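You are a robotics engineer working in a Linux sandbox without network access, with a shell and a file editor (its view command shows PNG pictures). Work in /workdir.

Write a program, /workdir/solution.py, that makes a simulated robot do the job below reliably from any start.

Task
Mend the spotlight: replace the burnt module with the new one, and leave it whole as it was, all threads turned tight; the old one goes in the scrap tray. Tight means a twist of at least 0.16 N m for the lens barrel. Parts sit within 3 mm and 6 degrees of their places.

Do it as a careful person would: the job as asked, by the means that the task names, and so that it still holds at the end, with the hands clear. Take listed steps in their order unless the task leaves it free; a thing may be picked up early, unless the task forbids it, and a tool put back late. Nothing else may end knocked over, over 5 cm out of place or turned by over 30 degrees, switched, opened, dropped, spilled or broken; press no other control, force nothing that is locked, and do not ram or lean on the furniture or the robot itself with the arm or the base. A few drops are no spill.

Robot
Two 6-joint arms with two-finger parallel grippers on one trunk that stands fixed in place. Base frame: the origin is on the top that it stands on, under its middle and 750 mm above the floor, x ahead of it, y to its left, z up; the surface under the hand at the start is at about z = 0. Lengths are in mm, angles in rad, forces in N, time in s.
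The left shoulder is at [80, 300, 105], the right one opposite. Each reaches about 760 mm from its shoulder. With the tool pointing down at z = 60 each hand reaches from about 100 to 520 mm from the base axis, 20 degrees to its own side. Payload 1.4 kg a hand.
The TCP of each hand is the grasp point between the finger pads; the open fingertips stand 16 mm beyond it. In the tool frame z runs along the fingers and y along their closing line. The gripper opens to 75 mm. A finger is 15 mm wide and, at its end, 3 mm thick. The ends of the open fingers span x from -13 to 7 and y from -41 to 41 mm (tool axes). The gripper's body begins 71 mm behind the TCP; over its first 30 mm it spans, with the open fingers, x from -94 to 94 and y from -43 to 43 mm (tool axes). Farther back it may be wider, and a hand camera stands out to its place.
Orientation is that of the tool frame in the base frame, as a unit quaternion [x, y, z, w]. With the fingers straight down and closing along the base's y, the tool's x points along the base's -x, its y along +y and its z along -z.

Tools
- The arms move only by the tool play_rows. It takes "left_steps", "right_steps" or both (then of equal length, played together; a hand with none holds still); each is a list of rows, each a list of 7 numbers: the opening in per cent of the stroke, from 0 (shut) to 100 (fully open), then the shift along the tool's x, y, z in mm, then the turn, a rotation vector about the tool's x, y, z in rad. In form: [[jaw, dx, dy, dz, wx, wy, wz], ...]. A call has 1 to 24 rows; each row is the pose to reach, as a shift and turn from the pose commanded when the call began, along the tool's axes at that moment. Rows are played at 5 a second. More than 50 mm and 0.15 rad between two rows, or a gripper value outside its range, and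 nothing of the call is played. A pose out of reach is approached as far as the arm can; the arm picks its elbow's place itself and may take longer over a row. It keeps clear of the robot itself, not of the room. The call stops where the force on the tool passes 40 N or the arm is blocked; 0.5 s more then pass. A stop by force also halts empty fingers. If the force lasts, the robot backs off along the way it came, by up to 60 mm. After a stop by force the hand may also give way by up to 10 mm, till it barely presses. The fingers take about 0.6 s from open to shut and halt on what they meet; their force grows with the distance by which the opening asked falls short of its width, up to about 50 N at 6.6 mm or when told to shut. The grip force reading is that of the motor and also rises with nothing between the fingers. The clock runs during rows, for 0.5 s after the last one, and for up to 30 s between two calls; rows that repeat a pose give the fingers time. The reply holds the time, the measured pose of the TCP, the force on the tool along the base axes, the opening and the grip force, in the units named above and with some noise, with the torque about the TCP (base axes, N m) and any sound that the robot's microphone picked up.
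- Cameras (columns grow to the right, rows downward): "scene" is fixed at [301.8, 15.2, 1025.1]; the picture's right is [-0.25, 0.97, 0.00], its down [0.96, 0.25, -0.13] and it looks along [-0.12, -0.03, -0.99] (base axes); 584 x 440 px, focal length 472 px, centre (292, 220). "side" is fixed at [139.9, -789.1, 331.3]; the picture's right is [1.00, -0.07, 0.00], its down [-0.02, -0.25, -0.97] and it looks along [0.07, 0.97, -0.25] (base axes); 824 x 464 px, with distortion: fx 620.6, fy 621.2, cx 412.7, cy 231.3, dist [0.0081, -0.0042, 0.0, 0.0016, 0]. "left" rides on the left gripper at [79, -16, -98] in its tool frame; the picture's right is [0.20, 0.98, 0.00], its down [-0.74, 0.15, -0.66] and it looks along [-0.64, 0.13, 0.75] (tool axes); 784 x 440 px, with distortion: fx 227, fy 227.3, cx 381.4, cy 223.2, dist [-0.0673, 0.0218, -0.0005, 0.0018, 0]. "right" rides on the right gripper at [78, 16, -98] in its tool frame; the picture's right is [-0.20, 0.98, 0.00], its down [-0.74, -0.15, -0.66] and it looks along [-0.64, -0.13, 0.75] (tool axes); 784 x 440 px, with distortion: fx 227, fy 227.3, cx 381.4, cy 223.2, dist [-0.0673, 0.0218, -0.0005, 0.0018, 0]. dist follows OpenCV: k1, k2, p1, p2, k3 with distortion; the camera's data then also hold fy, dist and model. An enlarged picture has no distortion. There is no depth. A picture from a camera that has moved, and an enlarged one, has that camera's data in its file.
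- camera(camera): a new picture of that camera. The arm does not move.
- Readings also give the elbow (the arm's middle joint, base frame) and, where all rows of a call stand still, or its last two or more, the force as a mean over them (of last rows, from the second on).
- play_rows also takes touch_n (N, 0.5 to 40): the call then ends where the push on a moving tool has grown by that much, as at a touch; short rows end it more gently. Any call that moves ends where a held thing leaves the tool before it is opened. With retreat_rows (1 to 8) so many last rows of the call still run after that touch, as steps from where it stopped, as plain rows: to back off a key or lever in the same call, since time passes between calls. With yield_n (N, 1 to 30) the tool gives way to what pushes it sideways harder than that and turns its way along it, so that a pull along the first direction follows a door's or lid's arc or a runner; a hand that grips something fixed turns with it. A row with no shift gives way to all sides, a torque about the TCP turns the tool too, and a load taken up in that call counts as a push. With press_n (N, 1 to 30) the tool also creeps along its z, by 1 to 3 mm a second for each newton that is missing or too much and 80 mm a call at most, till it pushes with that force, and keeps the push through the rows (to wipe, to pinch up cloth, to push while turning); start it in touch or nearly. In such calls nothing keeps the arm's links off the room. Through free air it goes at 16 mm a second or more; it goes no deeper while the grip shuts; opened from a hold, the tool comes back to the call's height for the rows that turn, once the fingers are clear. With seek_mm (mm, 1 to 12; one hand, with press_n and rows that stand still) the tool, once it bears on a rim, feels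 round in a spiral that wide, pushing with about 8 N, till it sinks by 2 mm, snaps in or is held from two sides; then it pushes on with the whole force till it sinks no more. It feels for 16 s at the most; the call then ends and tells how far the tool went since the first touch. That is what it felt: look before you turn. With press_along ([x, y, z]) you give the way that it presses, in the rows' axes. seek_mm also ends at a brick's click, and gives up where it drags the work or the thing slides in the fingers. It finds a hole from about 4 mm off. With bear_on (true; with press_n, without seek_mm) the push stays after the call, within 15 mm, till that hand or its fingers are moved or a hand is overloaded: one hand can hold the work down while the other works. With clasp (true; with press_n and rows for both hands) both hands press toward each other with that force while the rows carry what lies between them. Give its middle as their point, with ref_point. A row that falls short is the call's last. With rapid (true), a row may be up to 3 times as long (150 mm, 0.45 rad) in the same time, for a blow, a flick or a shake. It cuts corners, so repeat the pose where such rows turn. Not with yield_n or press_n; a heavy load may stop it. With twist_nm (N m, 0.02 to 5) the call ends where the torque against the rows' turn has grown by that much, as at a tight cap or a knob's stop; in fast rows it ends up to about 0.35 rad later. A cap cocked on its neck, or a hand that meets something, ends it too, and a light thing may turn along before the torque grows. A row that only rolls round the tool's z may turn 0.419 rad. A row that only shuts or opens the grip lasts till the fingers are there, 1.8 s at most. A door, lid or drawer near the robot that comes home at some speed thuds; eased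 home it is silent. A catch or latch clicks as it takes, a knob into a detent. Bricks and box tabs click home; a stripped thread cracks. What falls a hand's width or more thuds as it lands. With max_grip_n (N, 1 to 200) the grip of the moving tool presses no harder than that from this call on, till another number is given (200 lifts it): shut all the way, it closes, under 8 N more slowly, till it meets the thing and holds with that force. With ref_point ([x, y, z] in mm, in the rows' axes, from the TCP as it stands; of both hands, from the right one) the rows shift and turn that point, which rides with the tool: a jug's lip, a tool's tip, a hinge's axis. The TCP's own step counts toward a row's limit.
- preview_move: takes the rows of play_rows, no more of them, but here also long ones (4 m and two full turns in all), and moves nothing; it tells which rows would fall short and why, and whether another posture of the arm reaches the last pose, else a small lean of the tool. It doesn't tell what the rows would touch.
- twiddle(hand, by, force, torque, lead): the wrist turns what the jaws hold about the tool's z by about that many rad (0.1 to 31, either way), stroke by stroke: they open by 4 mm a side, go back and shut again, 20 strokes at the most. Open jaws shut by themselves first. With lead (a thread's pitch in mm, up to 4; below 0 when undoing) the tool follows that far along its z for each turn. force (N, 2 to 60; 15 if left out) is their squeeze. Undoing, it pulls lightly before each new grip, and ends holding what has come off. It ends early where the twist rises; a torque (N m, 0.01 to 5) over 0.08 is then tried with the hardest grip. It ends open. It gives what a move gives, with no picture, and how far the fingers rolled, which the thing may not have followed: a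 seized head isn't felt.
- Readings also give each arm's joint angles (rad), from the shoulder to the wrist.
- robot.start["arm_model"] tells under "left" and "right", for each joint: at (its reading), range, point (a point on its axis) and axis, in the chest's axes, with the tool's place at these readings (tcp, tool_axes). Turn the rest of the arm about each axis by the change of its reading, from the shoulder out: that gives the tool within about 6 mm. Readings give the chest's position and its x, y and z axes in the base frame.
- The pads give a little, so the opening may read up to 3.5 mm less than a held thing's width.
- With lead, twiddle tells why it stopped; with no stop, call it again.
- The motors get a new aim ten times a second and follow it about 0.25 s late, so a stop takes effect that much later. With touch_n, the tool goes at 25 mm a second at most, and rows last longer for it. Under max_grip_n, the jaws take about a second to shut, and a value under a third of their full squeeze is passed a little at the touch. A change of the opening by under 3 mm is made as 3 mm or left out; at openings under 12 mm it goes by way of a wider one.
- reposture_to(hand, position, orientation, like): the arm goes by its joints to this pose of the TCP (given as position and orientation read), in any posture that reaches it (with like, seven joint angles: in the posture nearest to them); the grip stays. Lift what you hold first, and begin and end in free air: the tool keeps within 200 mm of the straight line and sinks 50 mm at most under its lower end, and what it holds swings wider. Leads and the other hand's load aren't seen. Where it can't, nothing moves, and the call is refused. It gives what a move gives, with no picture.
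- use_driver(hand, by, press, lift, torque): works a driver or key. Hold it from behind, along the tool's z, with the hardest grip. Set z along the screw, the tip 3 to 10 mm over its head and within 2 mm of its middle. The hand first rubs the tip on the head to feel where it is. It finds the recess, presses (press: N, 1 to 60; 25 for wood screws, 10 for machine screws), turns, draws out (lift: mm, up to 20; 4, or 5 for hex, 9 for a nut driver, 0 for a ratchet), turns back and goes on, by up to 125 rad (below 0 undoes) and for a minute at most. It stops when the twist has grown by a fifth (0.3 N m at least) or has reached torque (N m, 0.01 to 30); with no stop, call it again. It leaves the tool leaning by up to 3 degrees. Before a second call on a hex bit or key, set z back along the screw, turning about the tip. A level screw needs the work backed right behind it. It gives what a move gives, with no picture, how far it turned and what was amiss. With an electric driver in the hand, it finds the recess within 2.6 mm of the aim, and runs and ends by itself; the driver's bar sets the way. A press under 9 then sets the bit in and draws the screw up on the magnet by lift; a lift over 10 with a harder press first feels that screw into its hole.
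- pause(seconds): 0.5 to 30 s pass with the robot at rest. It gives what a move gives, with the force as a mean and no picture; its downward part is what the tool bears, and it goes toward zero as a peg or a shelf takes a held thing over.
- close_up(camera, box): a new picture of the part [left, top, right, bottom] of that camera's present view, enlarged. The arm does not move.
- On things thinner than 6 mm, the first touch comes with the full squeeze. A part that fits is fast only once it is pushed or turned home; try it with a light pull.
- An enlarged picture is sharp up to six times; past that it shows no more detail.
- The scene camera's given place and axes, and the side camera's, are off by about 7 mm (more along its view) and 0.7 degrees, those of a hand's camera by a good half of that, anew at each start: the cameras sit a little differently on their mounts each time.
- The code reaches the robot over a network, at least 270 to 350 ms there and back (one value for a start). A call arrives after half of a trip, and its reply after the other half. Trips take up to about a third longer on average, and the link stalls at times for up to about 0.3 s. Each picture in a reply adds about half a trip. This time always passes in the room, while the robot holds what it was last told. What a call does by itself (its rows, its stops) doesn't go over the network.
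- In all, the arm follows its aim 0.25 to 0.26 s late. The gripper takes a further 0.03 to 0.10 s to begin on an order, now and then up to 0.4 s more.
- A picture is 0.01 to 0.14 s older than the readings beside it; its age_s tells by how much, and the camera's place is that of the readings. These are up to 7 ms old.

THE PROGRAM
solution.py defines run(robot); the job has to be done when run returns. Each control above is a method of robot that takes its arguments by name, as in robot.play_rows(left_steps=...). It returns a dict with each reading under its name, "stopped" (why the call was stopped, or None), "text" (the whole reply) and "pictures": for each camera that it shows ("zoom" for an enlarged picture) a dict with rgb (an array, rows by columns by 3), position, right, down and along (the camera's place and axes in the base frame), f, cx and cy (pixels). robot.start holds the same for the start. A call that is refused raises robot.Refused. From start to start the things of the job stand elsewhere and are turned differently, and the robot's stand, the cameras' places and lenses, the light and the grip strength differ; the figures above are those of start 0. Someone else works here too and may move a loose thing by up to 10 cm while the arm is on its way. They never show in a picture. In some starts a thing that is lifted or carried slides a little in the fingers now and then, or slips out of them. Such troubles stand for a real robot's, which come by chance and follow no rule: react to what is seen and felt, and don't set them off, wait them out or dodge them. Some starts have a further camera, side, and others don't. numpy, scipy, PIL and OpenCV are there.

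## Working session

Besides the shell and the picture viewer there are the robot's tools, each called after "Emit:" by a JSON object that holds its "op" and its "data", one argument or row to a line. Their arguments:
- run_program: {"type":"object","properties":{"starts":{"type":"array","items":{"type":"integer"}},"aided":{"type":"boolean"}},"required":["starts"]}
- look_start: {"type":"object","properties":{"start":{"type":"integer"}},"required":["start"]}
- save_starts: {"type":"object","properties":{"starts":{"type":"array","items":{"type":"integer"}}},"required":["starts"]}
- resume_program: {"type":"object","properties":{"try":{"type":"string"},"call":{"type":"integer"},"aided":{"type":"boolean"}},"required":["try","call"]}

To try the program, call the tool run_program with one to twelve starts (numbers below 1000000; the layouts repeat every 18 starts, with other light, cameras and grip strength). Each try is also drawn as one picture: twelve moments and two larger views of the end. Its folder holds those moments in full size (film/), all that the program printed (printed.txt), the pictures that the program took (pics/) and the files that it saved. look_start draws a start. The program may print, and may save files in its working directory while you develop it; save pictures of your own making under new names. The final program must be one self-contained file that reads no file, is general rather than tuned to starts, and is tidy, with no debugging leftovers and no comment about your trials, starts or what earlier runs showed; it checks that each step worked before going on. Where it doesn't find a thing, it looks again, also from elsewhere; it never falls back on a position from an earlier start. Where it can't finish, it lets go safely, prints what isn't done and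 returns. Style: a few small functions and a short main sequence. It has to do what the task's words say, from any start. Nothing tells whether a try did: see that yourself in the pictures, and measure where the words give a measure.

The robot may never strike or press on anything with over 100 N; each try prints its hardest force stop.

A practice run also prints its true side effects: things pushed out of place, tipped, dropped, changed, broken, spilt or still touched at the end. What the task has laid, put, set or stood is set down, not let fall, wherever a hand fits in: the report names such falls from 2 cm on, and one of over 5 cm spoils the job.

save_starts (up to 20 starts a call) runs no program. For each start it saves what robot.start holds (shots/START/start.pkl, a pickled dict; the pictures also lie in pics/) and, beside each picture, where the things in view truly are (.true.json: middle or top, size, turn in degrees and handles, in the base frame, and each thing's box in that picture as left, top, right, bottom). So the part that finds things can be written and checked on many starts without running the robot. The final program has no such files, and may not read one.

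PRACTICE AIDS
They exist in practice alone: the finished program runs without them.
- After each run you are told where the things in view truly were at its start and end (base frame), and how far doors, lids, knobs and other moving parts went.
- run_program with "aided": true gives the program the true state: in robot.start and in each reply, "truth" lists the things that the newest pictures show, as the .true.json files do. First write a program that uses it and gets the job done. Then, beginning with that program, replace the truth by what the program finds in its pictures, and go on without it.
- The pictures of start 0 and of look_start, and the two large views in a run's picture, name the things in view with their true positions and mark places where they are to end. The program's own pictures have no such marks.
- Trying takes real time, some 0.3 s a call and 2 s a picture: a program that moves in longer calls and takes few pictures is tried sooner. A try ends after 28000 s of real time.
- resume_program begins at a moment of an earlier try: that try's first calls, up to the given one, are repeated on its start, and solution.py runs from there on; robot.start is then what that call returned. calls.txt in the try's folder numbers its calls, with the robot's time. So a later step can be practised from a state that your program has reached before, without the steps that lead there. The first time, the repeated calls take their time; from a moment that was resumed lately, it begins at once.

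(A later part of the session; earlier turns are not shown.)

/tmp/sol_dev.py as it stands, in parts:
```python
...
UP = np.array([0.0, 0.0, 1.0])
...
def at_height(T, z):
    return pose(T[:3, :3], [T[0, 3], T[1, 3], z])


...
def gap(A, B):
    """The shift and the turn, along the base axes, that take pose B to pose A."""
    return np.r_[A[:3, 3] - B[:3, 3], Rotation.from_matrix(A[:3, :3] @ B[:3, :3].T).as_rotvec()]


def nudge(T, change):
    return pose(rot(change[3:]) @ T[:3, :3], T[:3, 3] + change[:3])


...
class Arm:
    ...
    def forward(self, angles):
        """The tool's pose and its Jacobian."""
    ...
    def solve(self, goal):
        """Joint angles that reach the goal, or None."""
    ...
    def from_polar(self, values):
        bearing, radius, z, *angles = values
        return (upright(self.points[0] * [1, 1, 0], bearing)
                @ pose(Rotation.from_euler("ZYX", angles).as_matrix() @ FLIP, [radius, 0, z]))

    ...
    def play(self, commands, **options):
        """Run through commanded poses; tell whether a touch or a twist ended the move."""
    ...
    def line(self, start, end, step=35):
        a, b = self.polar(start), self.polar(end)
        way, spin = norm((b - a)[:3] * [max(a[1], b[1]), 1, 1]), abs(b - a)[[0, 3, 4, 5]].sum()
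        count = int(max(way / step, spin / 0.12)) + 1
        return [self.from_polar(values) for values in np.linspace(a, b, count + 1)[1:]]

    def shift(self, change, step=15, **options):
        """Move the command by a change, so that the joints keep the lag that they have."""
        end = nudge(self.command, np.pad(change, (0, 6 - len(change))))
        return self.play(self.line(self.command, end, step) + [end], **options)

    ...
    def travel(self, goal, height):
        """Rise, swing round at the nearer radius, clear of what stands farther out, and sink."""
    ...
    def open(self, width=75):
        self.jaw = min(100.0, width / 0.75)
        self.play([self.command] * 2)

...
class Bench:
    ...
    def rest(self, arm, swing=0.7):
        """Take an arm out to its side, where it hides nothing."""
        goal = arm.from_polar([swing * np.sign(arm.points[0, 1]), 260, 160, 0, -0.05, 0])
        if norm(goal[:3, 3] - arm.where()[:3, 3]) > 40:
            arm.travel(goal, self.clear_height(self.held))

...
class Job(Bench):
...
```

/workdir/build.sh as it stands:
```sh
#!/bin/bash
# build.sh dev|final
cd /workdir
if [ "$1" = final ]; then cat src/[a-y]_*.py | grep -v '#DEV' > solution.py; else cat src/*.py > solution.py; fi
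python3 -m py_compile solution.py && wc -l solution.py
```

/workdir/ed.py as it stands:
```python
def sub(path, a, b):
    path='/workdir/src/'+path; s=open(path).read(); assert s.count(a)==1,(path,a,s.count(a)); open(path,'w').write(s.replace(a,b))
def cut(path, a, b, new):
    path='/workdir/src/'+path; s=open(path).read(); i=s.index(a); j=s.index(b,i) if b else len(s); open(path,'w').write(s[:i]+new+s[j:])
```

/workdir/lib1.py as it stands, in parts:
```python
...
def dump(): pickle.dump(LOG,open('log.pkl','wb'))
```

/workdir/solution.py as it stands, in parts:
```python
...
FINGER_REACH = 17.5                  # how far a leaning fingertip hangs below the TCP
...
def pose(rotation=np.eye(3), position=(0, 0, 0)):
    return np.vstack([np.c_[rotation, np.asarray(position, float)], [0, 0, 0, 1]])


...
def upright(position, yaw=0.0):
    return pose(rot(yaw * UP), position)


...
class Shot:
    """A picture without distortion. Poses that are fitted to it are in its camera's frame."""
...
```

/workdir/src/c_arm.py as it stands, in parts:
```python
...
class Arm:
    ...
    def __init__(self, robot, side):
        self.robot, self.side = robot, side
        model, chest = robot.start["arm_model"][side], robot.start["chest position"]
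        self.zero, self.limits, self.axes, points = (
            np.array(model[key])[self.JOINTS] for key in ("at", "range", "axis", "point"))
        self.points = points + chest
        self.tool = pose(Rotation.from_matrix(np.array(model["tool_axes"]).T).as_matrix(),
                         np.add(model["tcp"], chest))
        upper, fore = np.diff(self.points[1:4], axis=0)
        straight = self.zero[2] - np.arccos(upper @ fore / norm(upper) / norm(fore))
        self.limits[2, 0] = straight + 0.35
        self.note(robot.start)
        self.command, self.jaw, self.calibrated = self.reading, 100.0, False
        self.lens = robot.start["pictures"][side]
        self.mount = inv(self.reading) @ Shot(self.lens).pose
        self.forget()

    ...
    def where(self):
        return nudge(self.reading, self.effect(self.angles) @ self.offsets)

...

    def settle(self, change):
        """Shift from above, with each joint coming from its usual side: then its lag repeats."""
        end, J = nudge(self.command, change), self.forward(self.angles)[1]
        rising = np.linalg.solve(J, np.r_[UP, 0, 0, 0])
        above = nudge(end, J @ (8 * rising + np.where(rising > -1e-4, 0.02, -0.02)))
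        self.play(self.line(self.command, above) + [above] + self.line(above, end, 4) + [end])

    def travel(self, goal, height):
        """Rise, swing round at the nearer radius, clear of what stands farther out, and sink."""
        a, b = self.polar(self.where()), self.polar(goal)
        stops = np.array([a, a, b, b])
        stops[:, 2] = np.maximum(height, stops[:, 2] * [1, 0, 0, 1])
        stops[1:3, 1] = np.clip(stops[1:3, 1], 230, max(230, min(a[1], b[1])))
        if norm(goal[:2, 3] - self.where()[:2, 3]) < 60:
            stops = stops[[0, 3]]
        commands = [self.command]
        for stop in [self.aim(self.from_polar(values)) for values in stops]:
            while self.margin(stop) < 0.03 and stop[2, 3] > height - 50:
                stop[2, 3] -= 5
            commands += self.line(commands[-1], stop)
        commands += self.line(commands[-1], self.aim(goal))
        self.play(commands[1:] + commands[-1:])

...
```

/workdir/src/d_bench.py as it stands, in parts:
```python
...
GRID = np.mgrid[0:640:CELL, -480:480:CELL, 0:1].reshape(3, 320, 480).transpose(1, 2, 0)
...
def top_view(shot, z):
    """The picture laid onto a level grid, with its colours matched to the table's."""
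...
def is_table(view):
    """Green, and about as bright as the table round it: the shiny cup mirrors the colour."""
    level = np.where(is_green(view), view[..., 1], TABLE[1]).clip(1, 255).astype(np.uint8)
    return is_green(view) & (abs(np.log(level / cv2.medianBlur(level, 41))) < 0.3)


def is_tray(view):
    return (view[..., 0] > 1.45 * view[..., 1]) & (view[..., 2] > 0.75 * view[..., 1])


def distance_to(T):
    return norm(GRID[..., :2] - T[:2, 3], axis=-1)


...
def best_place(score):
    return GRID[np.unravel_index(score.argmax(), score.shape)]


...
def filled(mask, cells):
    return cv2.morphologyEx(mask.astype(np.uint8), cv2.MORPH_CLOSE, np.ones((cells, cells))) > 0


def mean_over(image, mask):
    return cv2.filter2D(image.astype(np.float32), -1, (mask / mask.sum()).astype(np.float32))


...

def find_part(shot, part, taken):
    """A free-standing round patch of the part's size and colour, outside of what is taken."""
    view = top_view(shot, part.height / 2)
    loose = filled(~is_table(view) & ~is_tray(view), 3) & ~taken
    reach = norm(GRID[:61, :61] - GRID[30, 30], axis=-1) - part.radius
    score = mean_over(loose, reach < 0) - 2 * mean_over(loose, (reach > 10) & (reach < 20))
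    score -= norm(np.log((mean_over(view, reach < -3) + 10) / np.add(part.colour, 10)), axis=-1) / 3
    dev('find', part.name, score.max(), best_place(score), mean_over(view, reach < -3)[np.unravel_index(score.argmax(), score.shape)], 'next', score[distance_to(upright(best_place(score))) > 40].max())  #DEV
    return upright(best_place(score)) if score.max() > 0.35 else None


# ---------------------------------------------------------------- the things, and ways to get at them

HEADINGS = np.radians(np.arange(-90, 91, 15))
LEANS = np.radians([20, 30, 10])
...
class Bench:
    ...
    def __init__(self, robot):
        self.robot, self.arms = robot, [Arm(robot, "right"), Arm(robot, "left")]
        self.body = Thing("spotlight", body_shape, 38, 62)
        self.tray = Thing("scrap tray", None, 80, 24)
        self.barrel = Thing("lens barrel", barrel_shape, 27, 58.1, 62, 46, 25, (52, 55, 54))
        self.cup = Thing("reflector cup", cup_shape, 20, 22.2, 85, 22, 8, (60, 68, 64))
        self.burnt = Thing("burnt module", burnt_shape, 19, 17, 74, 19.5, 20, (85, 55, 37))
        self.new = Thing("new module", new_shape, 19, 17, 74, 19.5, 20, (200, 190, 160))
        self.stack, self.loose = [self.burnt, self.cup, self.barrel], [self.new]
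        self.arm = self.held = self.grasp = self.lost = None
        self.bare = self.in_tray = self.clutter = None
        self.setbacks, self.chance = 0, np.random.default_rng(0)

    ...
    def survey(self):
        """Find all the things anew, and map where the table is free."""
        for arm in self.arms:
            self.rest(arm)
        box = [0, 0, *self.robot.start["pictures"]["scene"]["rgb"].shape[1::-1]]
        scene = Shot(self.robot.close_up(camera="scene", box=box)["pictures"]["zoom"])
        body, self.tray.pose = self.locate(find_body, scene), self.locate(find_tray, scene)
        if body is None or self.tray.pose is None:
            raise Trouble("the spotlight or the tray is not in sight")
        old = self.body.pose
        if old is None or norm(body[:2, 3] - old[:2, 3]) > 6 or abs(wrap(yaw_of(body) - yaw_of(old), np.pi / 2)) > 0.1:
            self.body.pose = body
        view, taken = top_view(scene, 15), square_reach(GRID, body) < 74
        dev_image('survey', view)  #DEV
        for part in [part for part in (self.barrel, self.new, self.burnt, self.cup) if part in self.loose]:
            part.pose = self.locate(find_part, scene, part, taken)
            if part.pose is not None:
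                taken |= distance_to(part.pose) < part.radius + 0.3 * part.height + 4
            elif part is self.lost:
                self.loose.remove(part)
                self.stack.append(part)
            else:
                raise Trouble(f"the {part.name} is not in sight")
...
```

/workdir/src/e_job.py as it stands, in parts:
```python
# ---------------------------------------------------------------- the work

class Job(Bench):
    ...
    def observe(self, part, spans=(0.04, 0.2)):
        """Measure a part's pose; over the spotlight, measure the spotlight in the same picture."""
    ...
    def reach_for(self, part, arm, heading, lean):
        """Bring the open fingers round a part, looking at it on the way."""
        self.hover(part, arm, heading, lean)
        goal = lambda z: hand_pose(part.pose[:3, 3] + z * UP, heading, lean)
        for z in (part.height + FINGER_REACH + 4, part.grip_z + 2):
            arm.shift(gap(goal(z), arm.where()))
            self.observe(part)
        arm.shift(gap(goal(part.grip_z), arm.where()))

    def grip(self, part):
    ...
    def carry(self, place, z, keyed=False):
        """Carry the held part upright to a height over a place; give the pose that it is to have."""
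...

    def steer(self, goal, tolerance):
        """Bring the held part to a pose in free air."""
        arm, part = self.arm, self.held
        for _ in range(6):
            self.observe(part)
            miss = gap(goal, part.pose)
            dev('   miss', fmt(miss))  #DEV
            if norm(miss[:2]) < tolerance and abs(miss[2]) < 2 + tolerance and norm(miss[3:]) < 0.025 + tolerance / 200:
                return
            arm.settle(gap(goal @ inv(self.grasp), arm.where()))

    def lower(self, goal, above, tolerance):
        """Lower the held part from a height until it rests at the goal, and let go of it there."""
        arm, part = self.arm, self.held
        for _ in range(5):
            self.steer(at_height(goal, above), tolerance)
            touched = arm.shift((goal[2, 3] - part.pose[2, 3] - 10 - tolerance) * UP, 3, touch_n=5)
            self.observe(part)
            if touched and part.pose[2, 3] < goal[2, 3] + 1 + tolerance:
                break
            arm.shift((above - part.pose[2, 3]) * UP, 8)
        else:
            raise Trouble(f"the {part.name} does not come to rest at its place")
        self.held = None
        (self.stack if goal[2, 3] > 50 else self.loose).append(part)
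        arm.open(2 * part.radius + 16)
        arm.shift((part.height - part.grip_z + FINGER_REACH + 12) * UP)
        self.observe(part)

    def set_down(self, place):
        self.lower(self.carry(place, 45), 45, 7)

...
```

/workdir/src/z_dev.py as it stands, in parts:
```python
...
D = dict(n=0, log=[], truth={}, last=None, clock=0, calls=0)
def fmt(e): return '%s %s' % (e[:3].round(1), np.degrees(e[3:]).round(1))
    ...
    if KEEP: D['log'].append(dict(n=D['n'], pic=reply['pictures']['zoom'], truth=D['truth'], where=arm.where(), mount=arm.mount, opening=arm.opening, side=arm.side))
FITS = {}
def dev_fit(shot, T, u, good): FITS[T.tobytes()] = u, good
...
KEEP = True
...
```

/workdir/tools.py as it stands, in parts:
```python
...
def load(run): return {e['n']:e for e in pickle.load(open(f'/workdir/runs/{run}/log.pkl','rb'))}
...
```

```bash
cd /workdir && cat > x3.py <<'E'

def run(robot):
    job=Job(robot); global dev_play
    dev_play=lambda *a:None
    rng=np.random.default_rng(1); out=[]
    def slow(arm,c): arm.shift(c,1)
    def settle(arm,c): arm.settle(c)
    def shake(amp,n,hold=1):
        def f(arm,c):
            end,J=nudge(arm.command,c),arm.forward(arm.angles)[1]
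            s=np.sign(np.linalg.solve(J,np.r_[UP,0,0,0])); s[[0,4,5]]=1; s[2]=-s[1]; s[3]=s[1]
            rows=[nudge(end,J@s*a*(-1)**k) for k,a in enumerate(np.linspace(amp,0,n,endpoint=False)) for _ in range(hold)]
            arm.play(arm.line(arm.command,end,4)+rows+[end])
        return f
    def shake2(amp,n,hold=1):
        def f(arm,c):
            end,J=nudge(arm.command,c),arm.forward(arm.angles)[1]
            s=np.array([1,1,1,1,1,1])
            rows=[nudge(end,J@s*a*(-1)**k) for k,a in enumerate(np.linspace(amp,0,n,endpoint=False)) for _ in range(hold)]
            arm.play(arm.line(arm.command,end,4)+rows+[end])
        return f
    ways=dict(slow=slow,settle=settle,sh15=shake(0.015,12),sh25=shake(0.025,12),sh20x2=shake(0.02,10,2),s2_15=shake2(0.015,12))
    for arm,other,sg in ((job.arms[1],job.arms[0],1),(job.arms[0],job.arms[1],-1)):
        job.rest(other)
        for radius,head in ((300,0.5),(470,-0.3)):
            P=arm.from_polar([0.35*sg,radius,100,head*sg,-0.35,0]); arm.travel(P,150)
            for name,way in ways.items():
                for rep in range(3):
                    arm.shift(gap(at_height(P,125),arm.reading)); goal=nudge(P,np.r_[rng.normal(0,3,3),rng.normal(0,.01,3)]); row=[]
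                    for it in range(4):
                        way(arm,gap(goal,arm.reading)); row.append(np.r_[gap(goal,arm.reading),gap(arm.command,arm.reading)])
                    out.append((arm.side,radius,name,np.array(row)))
    pickle.dump(out,open('x3.pkl','wb'))
E
cp /tmp/sol_dev.py solution.py && cat x3.py >> solution.py
cat > x3a.py <<'E'
import pickle,glob,sys,numpy as np
np.set_printoptions(precision=2,suppress=True,linewidth=200)
out=sum([pickle.load(open(f,'rb')) for f in glob.glob(f'runs/{sys.argv[1]}_*/x3.pkl')],[])
for r in sorted({o[1] for o in out}):
  for n in dict.fromkeys(o[2] for o in out):
    a=np.array([o[3] for o in out if o[2]==n and o[1]==r])
    print(r,'%-8s'%n,len(a),'xy rms',np.sqrt((a[:,:,:2]**2).sum(2).mean(0)),'z rms',np.sqrt((a[:,:,2]**2).mean(0)),'zmax',abs(a[:,1:,2]).max().round(1),'rot',np.degrees(np.sqrt((a[:,:,3:6]**2).sum(2).mean(0))),'lagz',a[:,1:,8].mean().round(1))
E
```

```text
(no output)
```

Emit:
{"op": "run_program", "data": {
  "starts": [2,42,4],
  "aided": true
}}

```text
start 2: the program ran to its end; ended at 1253 s after 386 calls; force stops 0; side effects: none; picture: runs/022_start2/film.png
truly, at the start (base frame, mm): spotlight body middle [363.0, -54.0, 41.0], turned -63.0 degrees; new module middle [355.0, -259.0, 9.0], turned -86.0 degrees; reflector cup middle [363.0, -54.0, 96.0], turned -63.0 degrees; lens barrel middle [363.0, -54.0, 91.0], turned -63.0 degrees; burnt module middle [363.0, -54.0, 83.0], turned -63.0 degrees; scrap top [305.0, 140.0, 4.0], turned -87.0 degrees; scrap tray middle [305.0, 140.0, 14.0], turned -87.0 degrees; leaflet middle [612.0, -120.0, 133.0], turned -93.0 degrees; blue tote middle [675.0, -550.0, 50.0], turned -91.0 degrees
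truly, at the end (base frame, mm): spotlight body middle [363.0, -54.0, 41.0], turned -63.0 degrees; new module middle [355.0, -259.0, 9.0], turned -86.0 degrees; reflector cup middle [363.0, -54.0, 96.0], turned -63.0 degrees; lens barrel middle [363.0, -54.0, 91.0], turned -63.0 degrees; burnt module middle [363.0, -54.0, 83.0], turned -63.0 degrees; scrap top [305.0, 140.0, 4.0], turned -87.0 degrees; blue tote middle [675.0, -550.0, 50.0], turned -91.0 degrees; leaflet middle [612.0, -120.0, 133.0], turned -93.0 degrees; scrap tray middle [305.0, 140.0, 14.0], turned -87.0 degrees

start 42: the program ran to its end; ended at 1220 s after 387 calls; force stops 0; side effects: none; picture: runs/022_start42/film.png
truly, at the start (base frame, mm): spotlight body middle [264.0, -79.0, 41.0], turned -87.0 degrees; new module middle [294.0, -197.0, 9.0], turned -170.0 degrees; reflector cup middle [264.0, -79.0, 96.0], turned -87.0 degrees; lens barrel middle [264.0, -79.0, 91.0], turned -87.0 degrees; burnt module middle [264.0, -79.0, 83.0], turned -87.0 degrees; scrap top [255.0, 140.0, 4.0], turned -87.0 degrees; scrap tray middle [255.0, 140.0, 14.0], turned -87.0 degrees; leaflet middle [565.0, 14.0, 133.0], turned -104.0 degrees; blue tote middle [625.0, -550.0, 50.0], turned -91.0 degrees
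truly, at the end (base frame, mm): spotlight body middle [264.0, -79.0, 41.0], turned -87.0 degrees; new module middle [294.0, -197.0, 9.0], turned -170.0 degrees; reflector cup middle [264.0, -79.0, 96.0], turned -87.0 degrees; lens barrel middle [264.0, -79.0, 91.0], turned -87.0 degrees; burnt module middle [264.0, -79.0, 83.0], turned -87.0 degrees; scrap top [255.0, 140.0, 4.0], turned -87.0 degrees; blue tote middle [625.0, -550.0, 50.0], turned -91.0 degrees; scrap tray middle [255.0, 140.0, 14.0], turned -87.0 degrees

start 4: the program ran to its end; ended at 1234 s after 386 calls; force stops 0; side effects: none; picture: runs/022_start4/film.png
truly, at the start (base frame, mm): spotlight body middle [274.0, -203.0, 41.0], turned -104.0 degrees; new module middle [316.0, 16.0, 9.0], turned 176.0 degrees; reflector cup middle [274.0, -203.0, 96.0], turned -104.0 degrees; lens barrel middle [274.0, -203.0, 91.0], turned -104.0 degrees; burnt module middle [274.0, -203.0, 83.0], turned -104.0 degrees; scrap top [255.0, 190.0, 4.0], turned -87.0 degrees; scrap tray middle [255.0, 190.0, 14.0], turned -87.0 degrees; blue tote middle [625.0, -500.0, 50.0], turned -91.0 degrees; leaflet middle [642.0, 0.0, 133.0], turned -85.0 degrees
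truly, at the end (base frame, mm): spotlight body middle [274.0, -203.0, 41.0], turned -104.0 degrees; new module middle [316.0, 16.0, 9.0], turned 176.0 degrees; reflector cup middle [274.0, -203.0, 96.0], turned -104.0 degrees; lens barrel middle [274.0, -203.0, 91.0], turned -104.0 degrees; burnt module middle [274.0, -203.0, 83.0], turned -104.0 degrees; scrap top [255.0, 190.0, 4.0], turned -87.0 degrees; blue tote middle [625.0, -500.0, 50.0], turned -91.0 degrees; scrap tray middle [255.0, 190.0, 14.0], turned -87.0 degrees
```

```bash
cd /workdir; d=$(ls -d runs/*_start2 | tail -1); python3 x3a.py $(basename $d | cut -c1-3)
```

```text
300 slow     18 xy rms [2.02 0.95 0.73 0.74] z rms [5.46 1.41 1.34 1.49] zmax 3.5 rot [0.67 0.41 0.32 0.31] lagz -0.5
300 settle   18 xy rms [1.98 0.73 0.73 0.83] z rms [7.06 1.84 1.24 0.71] zmax 3.9 rot [0.97 0.47 0.37 0.39] lagz -4.0
300 sh15     18 xy rms [1.92 0.95 0.74 0.83] z rms [3.45 1.06 0.86 0.66] zmax 1.7 rot [0.61 0.28 0.24 0.27] lagz 0.6
300 sh25     18 xy rms [1.41 0.84 0.96 0.84] z rms [4.24 0.35 0.44 0.4 ] zmax 1.1 rot [0.73 0.26 0.23 0.23] lagz 0.7
300 sh20x2   18 xy rms [1.35 1.07 1.13 1.33] z rms [3.65 0.72 0.79 0.6 ] zmax 2.1 rot [0.66 0.3  0.37 0.33] lagz 0.7
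300 s2_15    18 xy rms [1.22 1.14 0.95 1.03] z rms [3.77 0.85 0.99 0.87] zmax 2.4 rot [0.68 0.32 0.25 0.26] lagz 0.7
470 slow     18 xy rms [1.66 0.89 0.88 0.82] z rms [4.29 2.91 2.63 2.3 ] zmax 8.2 rot [0.64 0.43 0.41 0.34] lagz 1.9
470 settle   18 xy rms [1.58 0.99 0.86 0.8 ] z rms [7.07 2.69 1.94 3.22] zmax 6.9 rot [1.44 0.55 0.41 0.41] lagz 4.1
470 sh15     18 xy rms [1.59 0.8  0.87 0.89] z rms [4.15 3.28 1.28 1.85] zmax 6.1 rot [0.74 0.44 0.25 0.26] lagz 2.1
470 sh25     18 xy rms [1.51 0.92 1.24 1.07] z rms [4.81 2.61 1.84 1.87] zmax 5.1 rot [0.97 0.36 0.31 0.35] lagz 2.5
470 sh20x2   18 xy rms [2.05 1.29 1.19 0.97] z rms [4.26 2.19 1.97 1.5 ] zmax 4.1 rot [0.91 0.39 0.38 0.34] lagz 1.7
470 s2_15    18 xy rms [1.78 1.02 0.88 0.81] z rms [4.27 2.71 1.45 1.3 ] zmax 4.7 rot [0.86 0.39 0.31 0.25] lagz 2.4
```

```bash
cd /workdir && grep -n -A22 "^\[39 24" runs/019_start4/printed.txt | head -40 | cut -c1-250; grep -B12 -A14 "TROUBLE the lens" runs/019_start0/printed.txt | cut -c1-250
```

```text
164:[39 243s] find tray 60.0 [260.78 179.37   0.  ]
165:[39 245s]    play r 5  p [255.5 176.4  69.5] lag [ 4.7  0.7 -5.2] [-0.3 -0.3  0. ] F [-0.4, 1.1, 0.6] Mz 0.0 open 37.1
166-[40 245s] see burnt module 0.97 [-0.1 -0.2  0.1] [-0.1  0.1  0. ]  TRUE [255.0, 199.0] yaw -25.0 tilt 1 z 42.0
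167-[40 245s]    miss [ 4.5  0.7 -5.2] [-0.3 -0.4  0. ]
168-[40 251s]    play r 23 {'touch_n': 5} p [257.7 182.9  31.2] lag [  2.5  -5.8 -30.4] [-2.4  0.6  0.1] F [-0.1, -0.3, 0.1] Mz -0.01 open 37.1 stopped in row 21 (right hand): the force on the tool changed by as much as was asked; the commanded pose 
169-[41 251s] see burnt module 0.99 [ 0. -0.  0.] [-0.2  0.1 -0.1]  TRUE [259.0, 205.0] yaw -25.0 tilt 1 z 4.0
170-[41 253s]    play r 6  p [256.5 179.5  51.4] lag [ 1.2  3.4 12.9] [ 1.4 -0.5 -0.1] F [0.6, -0.6, -1.0] Mz 0.0 open 37.1
171-[42 253s] see burnt module 0.99 [ 0.  0. -0.] [ 0. -0. -0.]  TRUE [257.0, 201.0] yaw -25.0 tilt 1 z 24.0
172-[42 253s]    miss [ 3.3 -2.6 12.8] [-0.8 -0.   0.1]
173-[42 257s]    play r 11  p [259.1 179.4  75.2] lag [1.9 1.1 1.9] [ 0.6 -0.2  0.1] F [0.7, 1.4, 0.2] Mz 0.0 open 37.1
174-[43 257s] see burnt module 0.96 [-0. -0.  0.] [-0.   0.   0.1]  TRUE [258.0, 202.0] yaw -25.0 tilt 1 z 48.0
175-[43 257s]    miss [  0.6  -2.5 -11. ] [-0.7  0.3  0.1]
176-[43 259s]    play r 6  p [259.3 176.7  65.5] lag [2.5 1.5 0.7] [ 0.5 -0.3 -0. ] F [-0.2, 1.9, -0.4] Mz -0.03 open 37.1
177-[44 259s] see burnt module 0.96 [ 0.  0. -0.] [-0.  0.  0.]  TRUE [259.0, 199.0] yaw -25.0 tilt 1 z 38.0
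178-[44 259s]    miss [ 0.6  0.4 -1.3] [-0.1 -0.1 -0.1]
179-[44 264s]    play r 21 {'touch_n': 5} p [262.4 182.6  31. ] lag [ -0.6  -4.4 -24.3] [-1.4  0.5  0. ] F [0.1, -1.1, 0.6] Mz -0.02 open 37.1 stopped in row 18 (right hand): the force on the tool changed by as much as was asked; the commanded pose n
180-[45 264s] see burnt module 0.99 [ 0. -0.  0.] [-0.  -0.  -0.1]  TRUE [263.0, 205.0] yaw -25.0 tilt 1 z 4.0
181-[45 266s]    play r 2  p [262.1 182.6  31.1] lag [ 0.3  0.  -0.1] [0. 0. 0.] F [-0.5, -0.4, -0.1] Mz 0.0 open 54.1
182-[45 268s]    play r 3  p [261.5 180.3  49.2] lag [0.9 2.3 8.9] [ 1.  -0.5  0.1] F [-0.9, -1.3, -1.6] Mz 0.03 open 54.1
183-[46 268s] see burnt module 0.99 [-0.2  0.4  0. ] [-0.6  0.7 -0.1]  TRUE [263.0, 205.0] yaw -25.0 tilt 0 z 4.0
184-[46 268s] STEP put_on new module
185-[46 274s]    play r 24  p [ 319.3 -328.6  112.9] lag [ 1.2 -0.2  0.3] [ 0.8  0.1 -0.5] F [-0.5, 0.4, -0.1] Mz 0.01 open 54.1
186-[46 277s]    play r 11  p [ 256.9 -467.8  161.3] lag [ 1.8  0.1 -1.6] [ 0.5 -0.3 -0.2] F [-0.9, 0.5, -0.3] Mz 0.01 open 54.1
187-[46 277s] find body 0.85839844 [ 276. -226.]
[73 420s] fix 0.93 [-0.6  0.2 -0.2] [ 0.1 -0.1  0.1]
[73 420s] see reflector cup 1.00 [ 0.1 -0.2 -0.2] [-0.  -0.3  0. ] at [ 0.4  0.5 84.9] [   0.4   -0.6 -179.3] TRUE [235.0, 18.0] yaw -70.0 tilt 0 z 85.0
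[73 420s] STEP screw_on lens barrel
[73 426s]    play l 24  p [261.2 466.  155. ] lag [-2.5  1.4  4.7] [0.4 0.3 0.9] F [-0.3, -1.0, -0.1] Mz -0.04 open 55.9
[73 426s] find body 0.8876953 [226.  16.]
[73 426s] find tray 58.0 [247.52 290.     0.  ]
[73 426s] find lens barrel 0.9929047 [356. 118.   0.] [52.6  56.05 54.65] next 0.3088664
[73 426s] find burnt module 0.9218773 [250. 284.   0.] [71.35 52.   36.4 ] next 0.16735089
[73 426s] plan lens barrel [(0.65, 'left', -32, 20), (0.63, 'left', -47, 20), (0.63, 'left', -17, 20)]
[73 429s]    play l 2  p [261.3 466.2 155.1] lag [-2.6  1.2  4.6] [0.2 0.4 0.7] F [0.6, 0.3, 0.4] Mz -0.01 open 75.0
[73 434s]    play l 21  p [356.5 119.6  99.6] lag [-2.6 -0.5 -6.5] [ 1.   0.4 -0.1] F [0.0, 0.1, 0.8] Mz 0.0 open 75.0
[74 434s] see lens barrel 0.15 [14.2 11.5  0.3] [ 3.5 -5.3  3.6]  TRUE [384.0, 177.0] yaw -74.0 tilt 0 z 0.0
[74 434s] TROUBLE the lens barrel is not where it should be
Setback: the lens barrel is not where it should be
[74 439s]    play l 2  p [356.2 119.6  99.2] lag [-2.3 -0.5 -6.1] [ 1.   0.4 -0.1] F [0.9, 0.6, 0.5] Mz -0.03 open 75.0
[74 445s]    play l 22  p [261.1 466.8 154.1] lag [-2.4  0.5  5.6] [0.4 0.3 0.6] F [-0.7, -1.8, 0.3] Mz 0.02 open 75.0
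[74 445s] find body 0.88720703 [226.  16.]
[74 445s] find tray 58.0 [247.48 289.9    0.  ]
[74 445s] find lens barrel 0.96230096 [372. 174.   0.] [50.73 54.99 53.05] next 0.30313927
[74 445s] find burnt module 0.9100919 [250. 284.   0.] [71.15 51.69 36.05] next 0.18052173
[74 445s] plan lens barrel [(0.71, 'left', -7, 20), (0.69, 'left', -37, 20), (0.69, 'left', -22, 20)]
[74 448s]    play l 2  p [268.2 467.1 157.2] lag [-2.5  0.3  5.5] [0.4 0.3 0.6] F [0.0, -1.6, -1.6] Mz 0.01 open 75.0
[74 453s]    play l 21  p [371.3 173.   98.3] lag [-1.8  1.3 -4.7] [1.1 0.4 0.3] F [-0.6, 0.8, 1.3] Mz 0.0 open 75.0
[75 453s] see lens barrel 0.96 [13.4 -4.9  1.6] [-1.5 -1.5 -0.9]  TRUE [384.0, 177.0] yaw -74.0 tilt 0 z 0.0
[75 455s]    play l 3  p [377.9 170.9  75.9] lag [ 3.3 -0.2  0.6] [ 0.6 -0.8  0.3] F [-1.5, 0.5, 0.1] Mz -0.02 open 75.0
[76 455s] see lens barrel 0.91 [-0.7  0.4 -0.2] [-0.1  0.  -0. ]  TRUE [384.0, 177.0] yaw -74.0 tilt 0 z 0.0
[76 457s]    play l 3  p [387.9 167.   54.3] lag [-2.4  2.7 -4.3] [1.1 0.5 0.3] F [-0.3, -0.7, 0.3] Mz 0.02 open 75.0
```

```bash
cd /workdir && ls runs/019_start42/pics | head -20; ls runs/019_start42/pics | wc -l; python3 -c "
import json;print(json.load(open('runs/019_start42/pics/003_zoom.json')))" | cut -c1-1500; du -sh runs; df -h /workdir | tail -1
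```

```text
000_left.json
000_left.png
000_right.json
000_right.png
000_scene.json
000_scene.png
000_side.json
000_side.png
004_zoom.json
004_zoom.png
006_zoom.json
006_zoom.png
009_zoom.json
009_zoom.png
011_zoom.json
011_zoom.png
015_zoom.json
015_zoom.png
017_zoom.json
017_zoom.png
140
2.1G	runs
/dev/vda        252G  4.0G   78G   5% /Traceback (most recent call last):
  File "<string>", line 2, in <module>
    import json;print(json.load(open('runs/019_start42/pics/003_zoom.json')))
                                ~~~~^^^^^^^^^^^^^^^^^^^^^^^^^^^^^^^^^^^^^^^
FileNotFoundError: [Errno 2] No such file or directory: 'runs/019_start42/pics/003_zoom.json'
```

```bash
cd /workdir && python3 - <<'E'
from ed import *
cut('c_arm.py','    def settle(self, change):','    def travel(', '''    def creep(self, goal, across, up):
        """Close in on a pose by slow steps: the joints stick, and then slip by a few mm."""
        for gain in [1] + [0.7] * 11:
            miss = gap(goal, self.where())
            if norm(miss[:2]) < across and abs(miss[2]) < up and norm(miss[3:]) < 0.02:
                return
            self.shift(gain * miss, 1.5)

''')
cut('d_bench.py','def find_part(','# ------', '''def find_part(shot, part, taken):
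    """A free-standing patch of the part's colour, round and of its size at both foot and top."""
    foot, top = (top_view(shot, share * part.height) for share in (0.1, 0.9))
    solid = [filled(~is_table(view) & ~is_tray(view), 3) for view in (foot, top)]
    solid = solid[0] & solid[1] & ~taken
    reach = norm(GRID[:61, :61] - GRID[30, 30], axis=-1) - part.radius
    score = mean_over(solid, reach < 0) - 2 * mean_over(solid, (reach > 7) & (reach < 17))
    tint = np.log((mean_over(top, reach < -3) + 10) / np.add(part.colour, 10))
    score -= 0.2 * abs(tint.mean(-1)) + 0.6 * np.sqrt(3) * tint.std(-1)
    dev('find', part.name, score.max(), best_place(score), mean_over(top, reach < -3)[np.unravel_index(score.argmax(), score.shape)], 'next', score[distance_to(upright(best_place(score))) > 40].max())  #DEV
    return upright(best_place(score)) if score.max() > 0.35 else None


''')
sub('e_job.py','''        for z in (part.height + FINGER_REACH + 4, part.grip_z + 2):
            arm.shift(gap(goal(z), arm.where()))
            self.observe(part)
        arm.shift(gap(goal(part.grip_z), arm.where()))
''','''        for z in (part.height + FINGER_REACH + 6, part.grip_z + 4):
            arm.shift(gap(goal(z), arm.where()), 4)
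            self.observe(part)
        arm.creep(goal(part.grip_z), 1.5, 1.3)
''')
cut('e_job.py','    def steer(','    def lower(','''    def steer(self, goal, tolerance):
        """Bring the held part to a pose in free air."""
        for _ in range(4):
            self.observe(self.held)
            miss = gap(goal, self.held.pose)
            dev('   miss', fmt(miss))  #DEV
            if norm(miss[:2]) < tolerance and abs(miss[2]) < 3 + tolerance and norm(miss[3:]) < 0.03:
                return
            self.arm.creep(goal @ inv(self.grasp), 0.8 * tolerance, 2.5 + tolerance)

''')
sub('e_job.py',"(goal[2, 3] - part.pose[2, 3] - 10 - tolerance) * UP, 3, touch_n=5)","(goal[2, 3] - part.pose[2, 3] - 35) * UP, 3, touch_n=5)")
sub('e_job.py',"self.lower(self.carry(place, 45), 45, 7)","self.lower(self.carry(place, 45), 45, 9)")
sub('d_bench.py',"19, 17, 74, 19.5, 20, (85","19, 17, 74, 20, 20, (85")
sub('d_bench.py',"19, 17, 74, 19.5, 20, (200","19, 17, 74, 20, 20, (200")
sub('d_bench.py',"""        scene = Shot(self.robot.close_up(camera="scene", box=box)["pictures"]["zoom"])
""","""        reply = self.robot.close_up(camera="scene", box=box)
        scene = Shot(reply["pictures"]["zoom"])
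        dev_survey(self, reply)  #DEV
""")
sub('z_dev.py',"FITS = {}","""def dev_survey(job, reply):
    if KEEP: D['log'].append(dict(n=-len(D['log']) - 1, pic=reply['pictures']['zoom'], truth={t['name']: t for t in reply.get('truth') or []}, loose=[p.name for p in job.loose]))
FITS = {}""")
E
./build.sh dev
cat > s8.py <<'E'
exec(open('solution.py').read()); import json, glob, sys
from PIL import Image
def pic(path):
    j=json.load(open(path+'.json')); j['rgb']=np.array(Image.open(path+'.png').convert('RGB')); return j
dev_image=lambda *a:None
rows=[]
def dev(*a):
    if a[0]=='find': rows.append(a[1:])
for run in sorted(glob.glob('runs/019_*')):
    s=int(run.split('start')[1]); sc=json.load(open(f'{run}/pics/000_scene.json'))
    fs=[f[:-5] for f in sorted(glob.glob(f'{run}/pics/*_zoom.json')) if norm(np.subtract(json.load(open(f)).get('position',0),sc['position']))<1]
    blocks=open(f'{run}/printed.txt').read().split('find body')[1:]
    last=None
    for f,b in zip(fs,blocks):
        names=set(re.findall(r'find (lens barrel|new module|burnt module|reflector cup)',b)); 
        if names==last: continue
        last=names; p=pic(f)
        class R:
            start=pickle.load(open(f'shots/{s}/start.pkl','rb'))
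            def close_up(self,camera,box): return {'pictures':{'zoom':p}}
        j=Job(R()); j.rest=lambda a:None; j.locate=lambda f,sc,*a:f(sc,*a); j.loose=[t for t in (j.barrel,j.new,j.burnt,j.cup) if t.name in names]; j.stack=[]
        rows.clear()
        try: j.survey()
        except Trouble as e: print(e)
        print(s,' | '.join('%s %.2f/%.2f %s %s'%(r[0].split()[0],r[1],r[5],r[2][:2].astype(int),r[3].astype(int)) for r in rows))
E
python3 s8.py
```

```text
1114 solution.py
0 new 0.99/0.07 [ 184 -184] [206 197 165]
0 lens 0.99/0.36 [356 118] [54 58 56] | new 0.99/0.05 [ 182 -184] [206 197 164]
0 lens 0.99/0.36 [356 118] [55 58 56] | new 0.99/0.69 [ 182 -184] [206 197 165] | reflector 0.95/0.22 [398 356] [66 76 70]
0 lens 0.99/0.36 [356 118] [54 58 56] | new 0.99/0.69 [ 182 -184] [206 197 165] | burnt 0.83/0.62 [250 286] [71 51 35] | reflector 0.93/0.20 [398 358] [67 76 71]
0 lens 0.99/0.36 [356 118] [54 58 56] | burnt 0.83/0.61 [250 284] [71 51 36] | reflector 0.92/0.21 [400 358] [68 77 72]
0 lens 0.99/0.36 [356 118] [54 57 56] | burnt 0.83/0.10 [250 284] [70 51 36]
0 burnt 0.83/0.10 [250 284] [69 51 35]
1 new 0.99/0.06 [ 216 -218] [206 194 162]
1 lens 0.99/0.23 [ 308 -336] [52 55 54] | new 0.99/0.06 [ 216 -220] [202 193 161]
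1 lens 0.99/0.24 [ 306 -336] [51 54 52] | new 0.99/0.49 [ 216 -220] [203 194 162] | reflector 0.74/0.10 [ 284 -152] [50 62 55]
1 lens 0.99/0.24 [ 306 -336] [51 54 52] | new 0.99/0.57 [ 216 -218] [202 194 161] | burnt 0.86/0.53 [212 120] [80 59 41] | reflector 0.78/0.11 [ 280 -152] [50 61 55]
1 lens 0.99/0.20 [ 308 -336] [52 55 54] | burnt 0.89/0.49 [212 120] [80 59 40] | reflector 0.73/0.19 [ 282 -152] [49 61 54]
1 lens 0.99/0.19 [ 308 -336] [52 55 54] | burnt 0.88/0.10 [212 120] [79 58 40]
1 burnt 0.87/0.11 [212 120] [78 57 39]
2 new 0.95/0.10 [ 350 -260] [177 174 146]
2 lens 0.98/0.23 [188 -78] [55 59 58] | new 0.95/0.10 [ 350 -260] [178 175 147]
2 lens 0.98/0.30 [190 -78] [55 59 58] | new 0.95/0.56 [ 350 -260] [178 174 147] | reflector 0.86/0.23 [172  34] [56 69 63]
27 new 0.98/0.05 [ 374 -108] [191 182 151]
27 lens 0.99/0.44 [304  -8] [54 56 55] | new 0.98/0.06 [ 374 -108] [193 182 152]
27 lens 0.99/0.44 [304  -8] [54 56 55] | new 0.98/0.74 [ 374 -108] [194 183 152] | reflector 0.92/0.29 [ 308 -234] [81 86 84]
27 lens 0.99/0.45 [304  -8] [54 56 55] | new 0.98/0.75 [ 374 -108] [193 182 152] | burnt 0.85/0.62 [314 174] [74 53 37] | reflector 0.91/0.29 [ 308 -234] [80 86 84]
27 lens 0.99/0.44 [304  -8] [54 56 55] | burnt 0.84/0.61 [314 174] [74 53 37] | reflector 0.92/0.29 [ 308 -234] [80 86 83]
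27 lens 0.99/0.44 [304  -8] [54 56 55] | burnt 0.84/0.11 [314 174] [74 53 37]
27 burnt 0.84/0.11 [314 174] [73 52 36]
4 new 0.99/0.03 [316  -6] [210 201 168]
4 lens 0.90/0.38 [ 302 -380] [84 88 88] | new 0.98/0.03 [316  -6] [210 202 169]
4 lens 0.91/0.38 [ 300 -380] [83 88 88] | new 0.98/0.56 [316  -6] [209 201 168] | reflector 0.82/0.15 [ 430 -294] [51 61 56]
4 lens 0.91/0.39 [ 300 -380] [83 88 88] | new 0.98/0.56 [316  -6] [209 201 169] | burnt 0.82/0.56 [260 182] [75 55 38] | reflector 0.82/0.16 [ 430 -294] [51 61 56]
4 lens 0.91/0.39 [ 300 -380] [83 87 87] | burnt 0.82/0.54 [260 182] [75 55 38] | reflector 0.81/0.17 [ 430 -294] [50 61 56]
4 lens 0.91/0.39 [ 300 -380] [83 88 88] | burnt 0.82/0.11 [260 182] [75 55 38]
4 burnt 0.82/0.10 [260 182] [74 54 38]
42 new 0.97/0.06 [ 282 -170] [196 187 151]
42 lens 0.93/0.20 [ 378 -224] [69 72 72] | new 0.97/0.06 [ 282 -170] [198 189 153]
42 lens 0.92/0.26 [ 378 -224] [69 72 72] | new 0.97/0.74 [ 282 -170] [199 191 154] | reflector 0.94/0.17 [ 306 -326] [71 78 75]
```

```bash
cd /workdir && python3 - <<'E'
from ed import *
sub('d_bench.py',"for part in [part for part in (self.barrel, self.new, self.burnt, self.cup) if part in self.loose]:","for part in sorted(self.loose, key=lambda part: (part is self.lost, part is self.cup)):")
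sub('d_bench.py',"if score.max() > 0.35 else None","if score.max() > 0.45 else None")
E
./build.sh dev
cat > rep.sh <<'E'
#!/bin/bash
# rep.sh RUN : troubles and ends of each try
for d in $(ls -d /workdir/runs/$1_* | sort -V); do echo "== $(basename $d) $(tail -1 $d/calls.txt)"; grep -E "TROUBLE|Not done|Error|Traceback" $d/printed.txt | cut -c1-160; done
E
chmod +x rep.sh
```

```text
1114 solution.py
```

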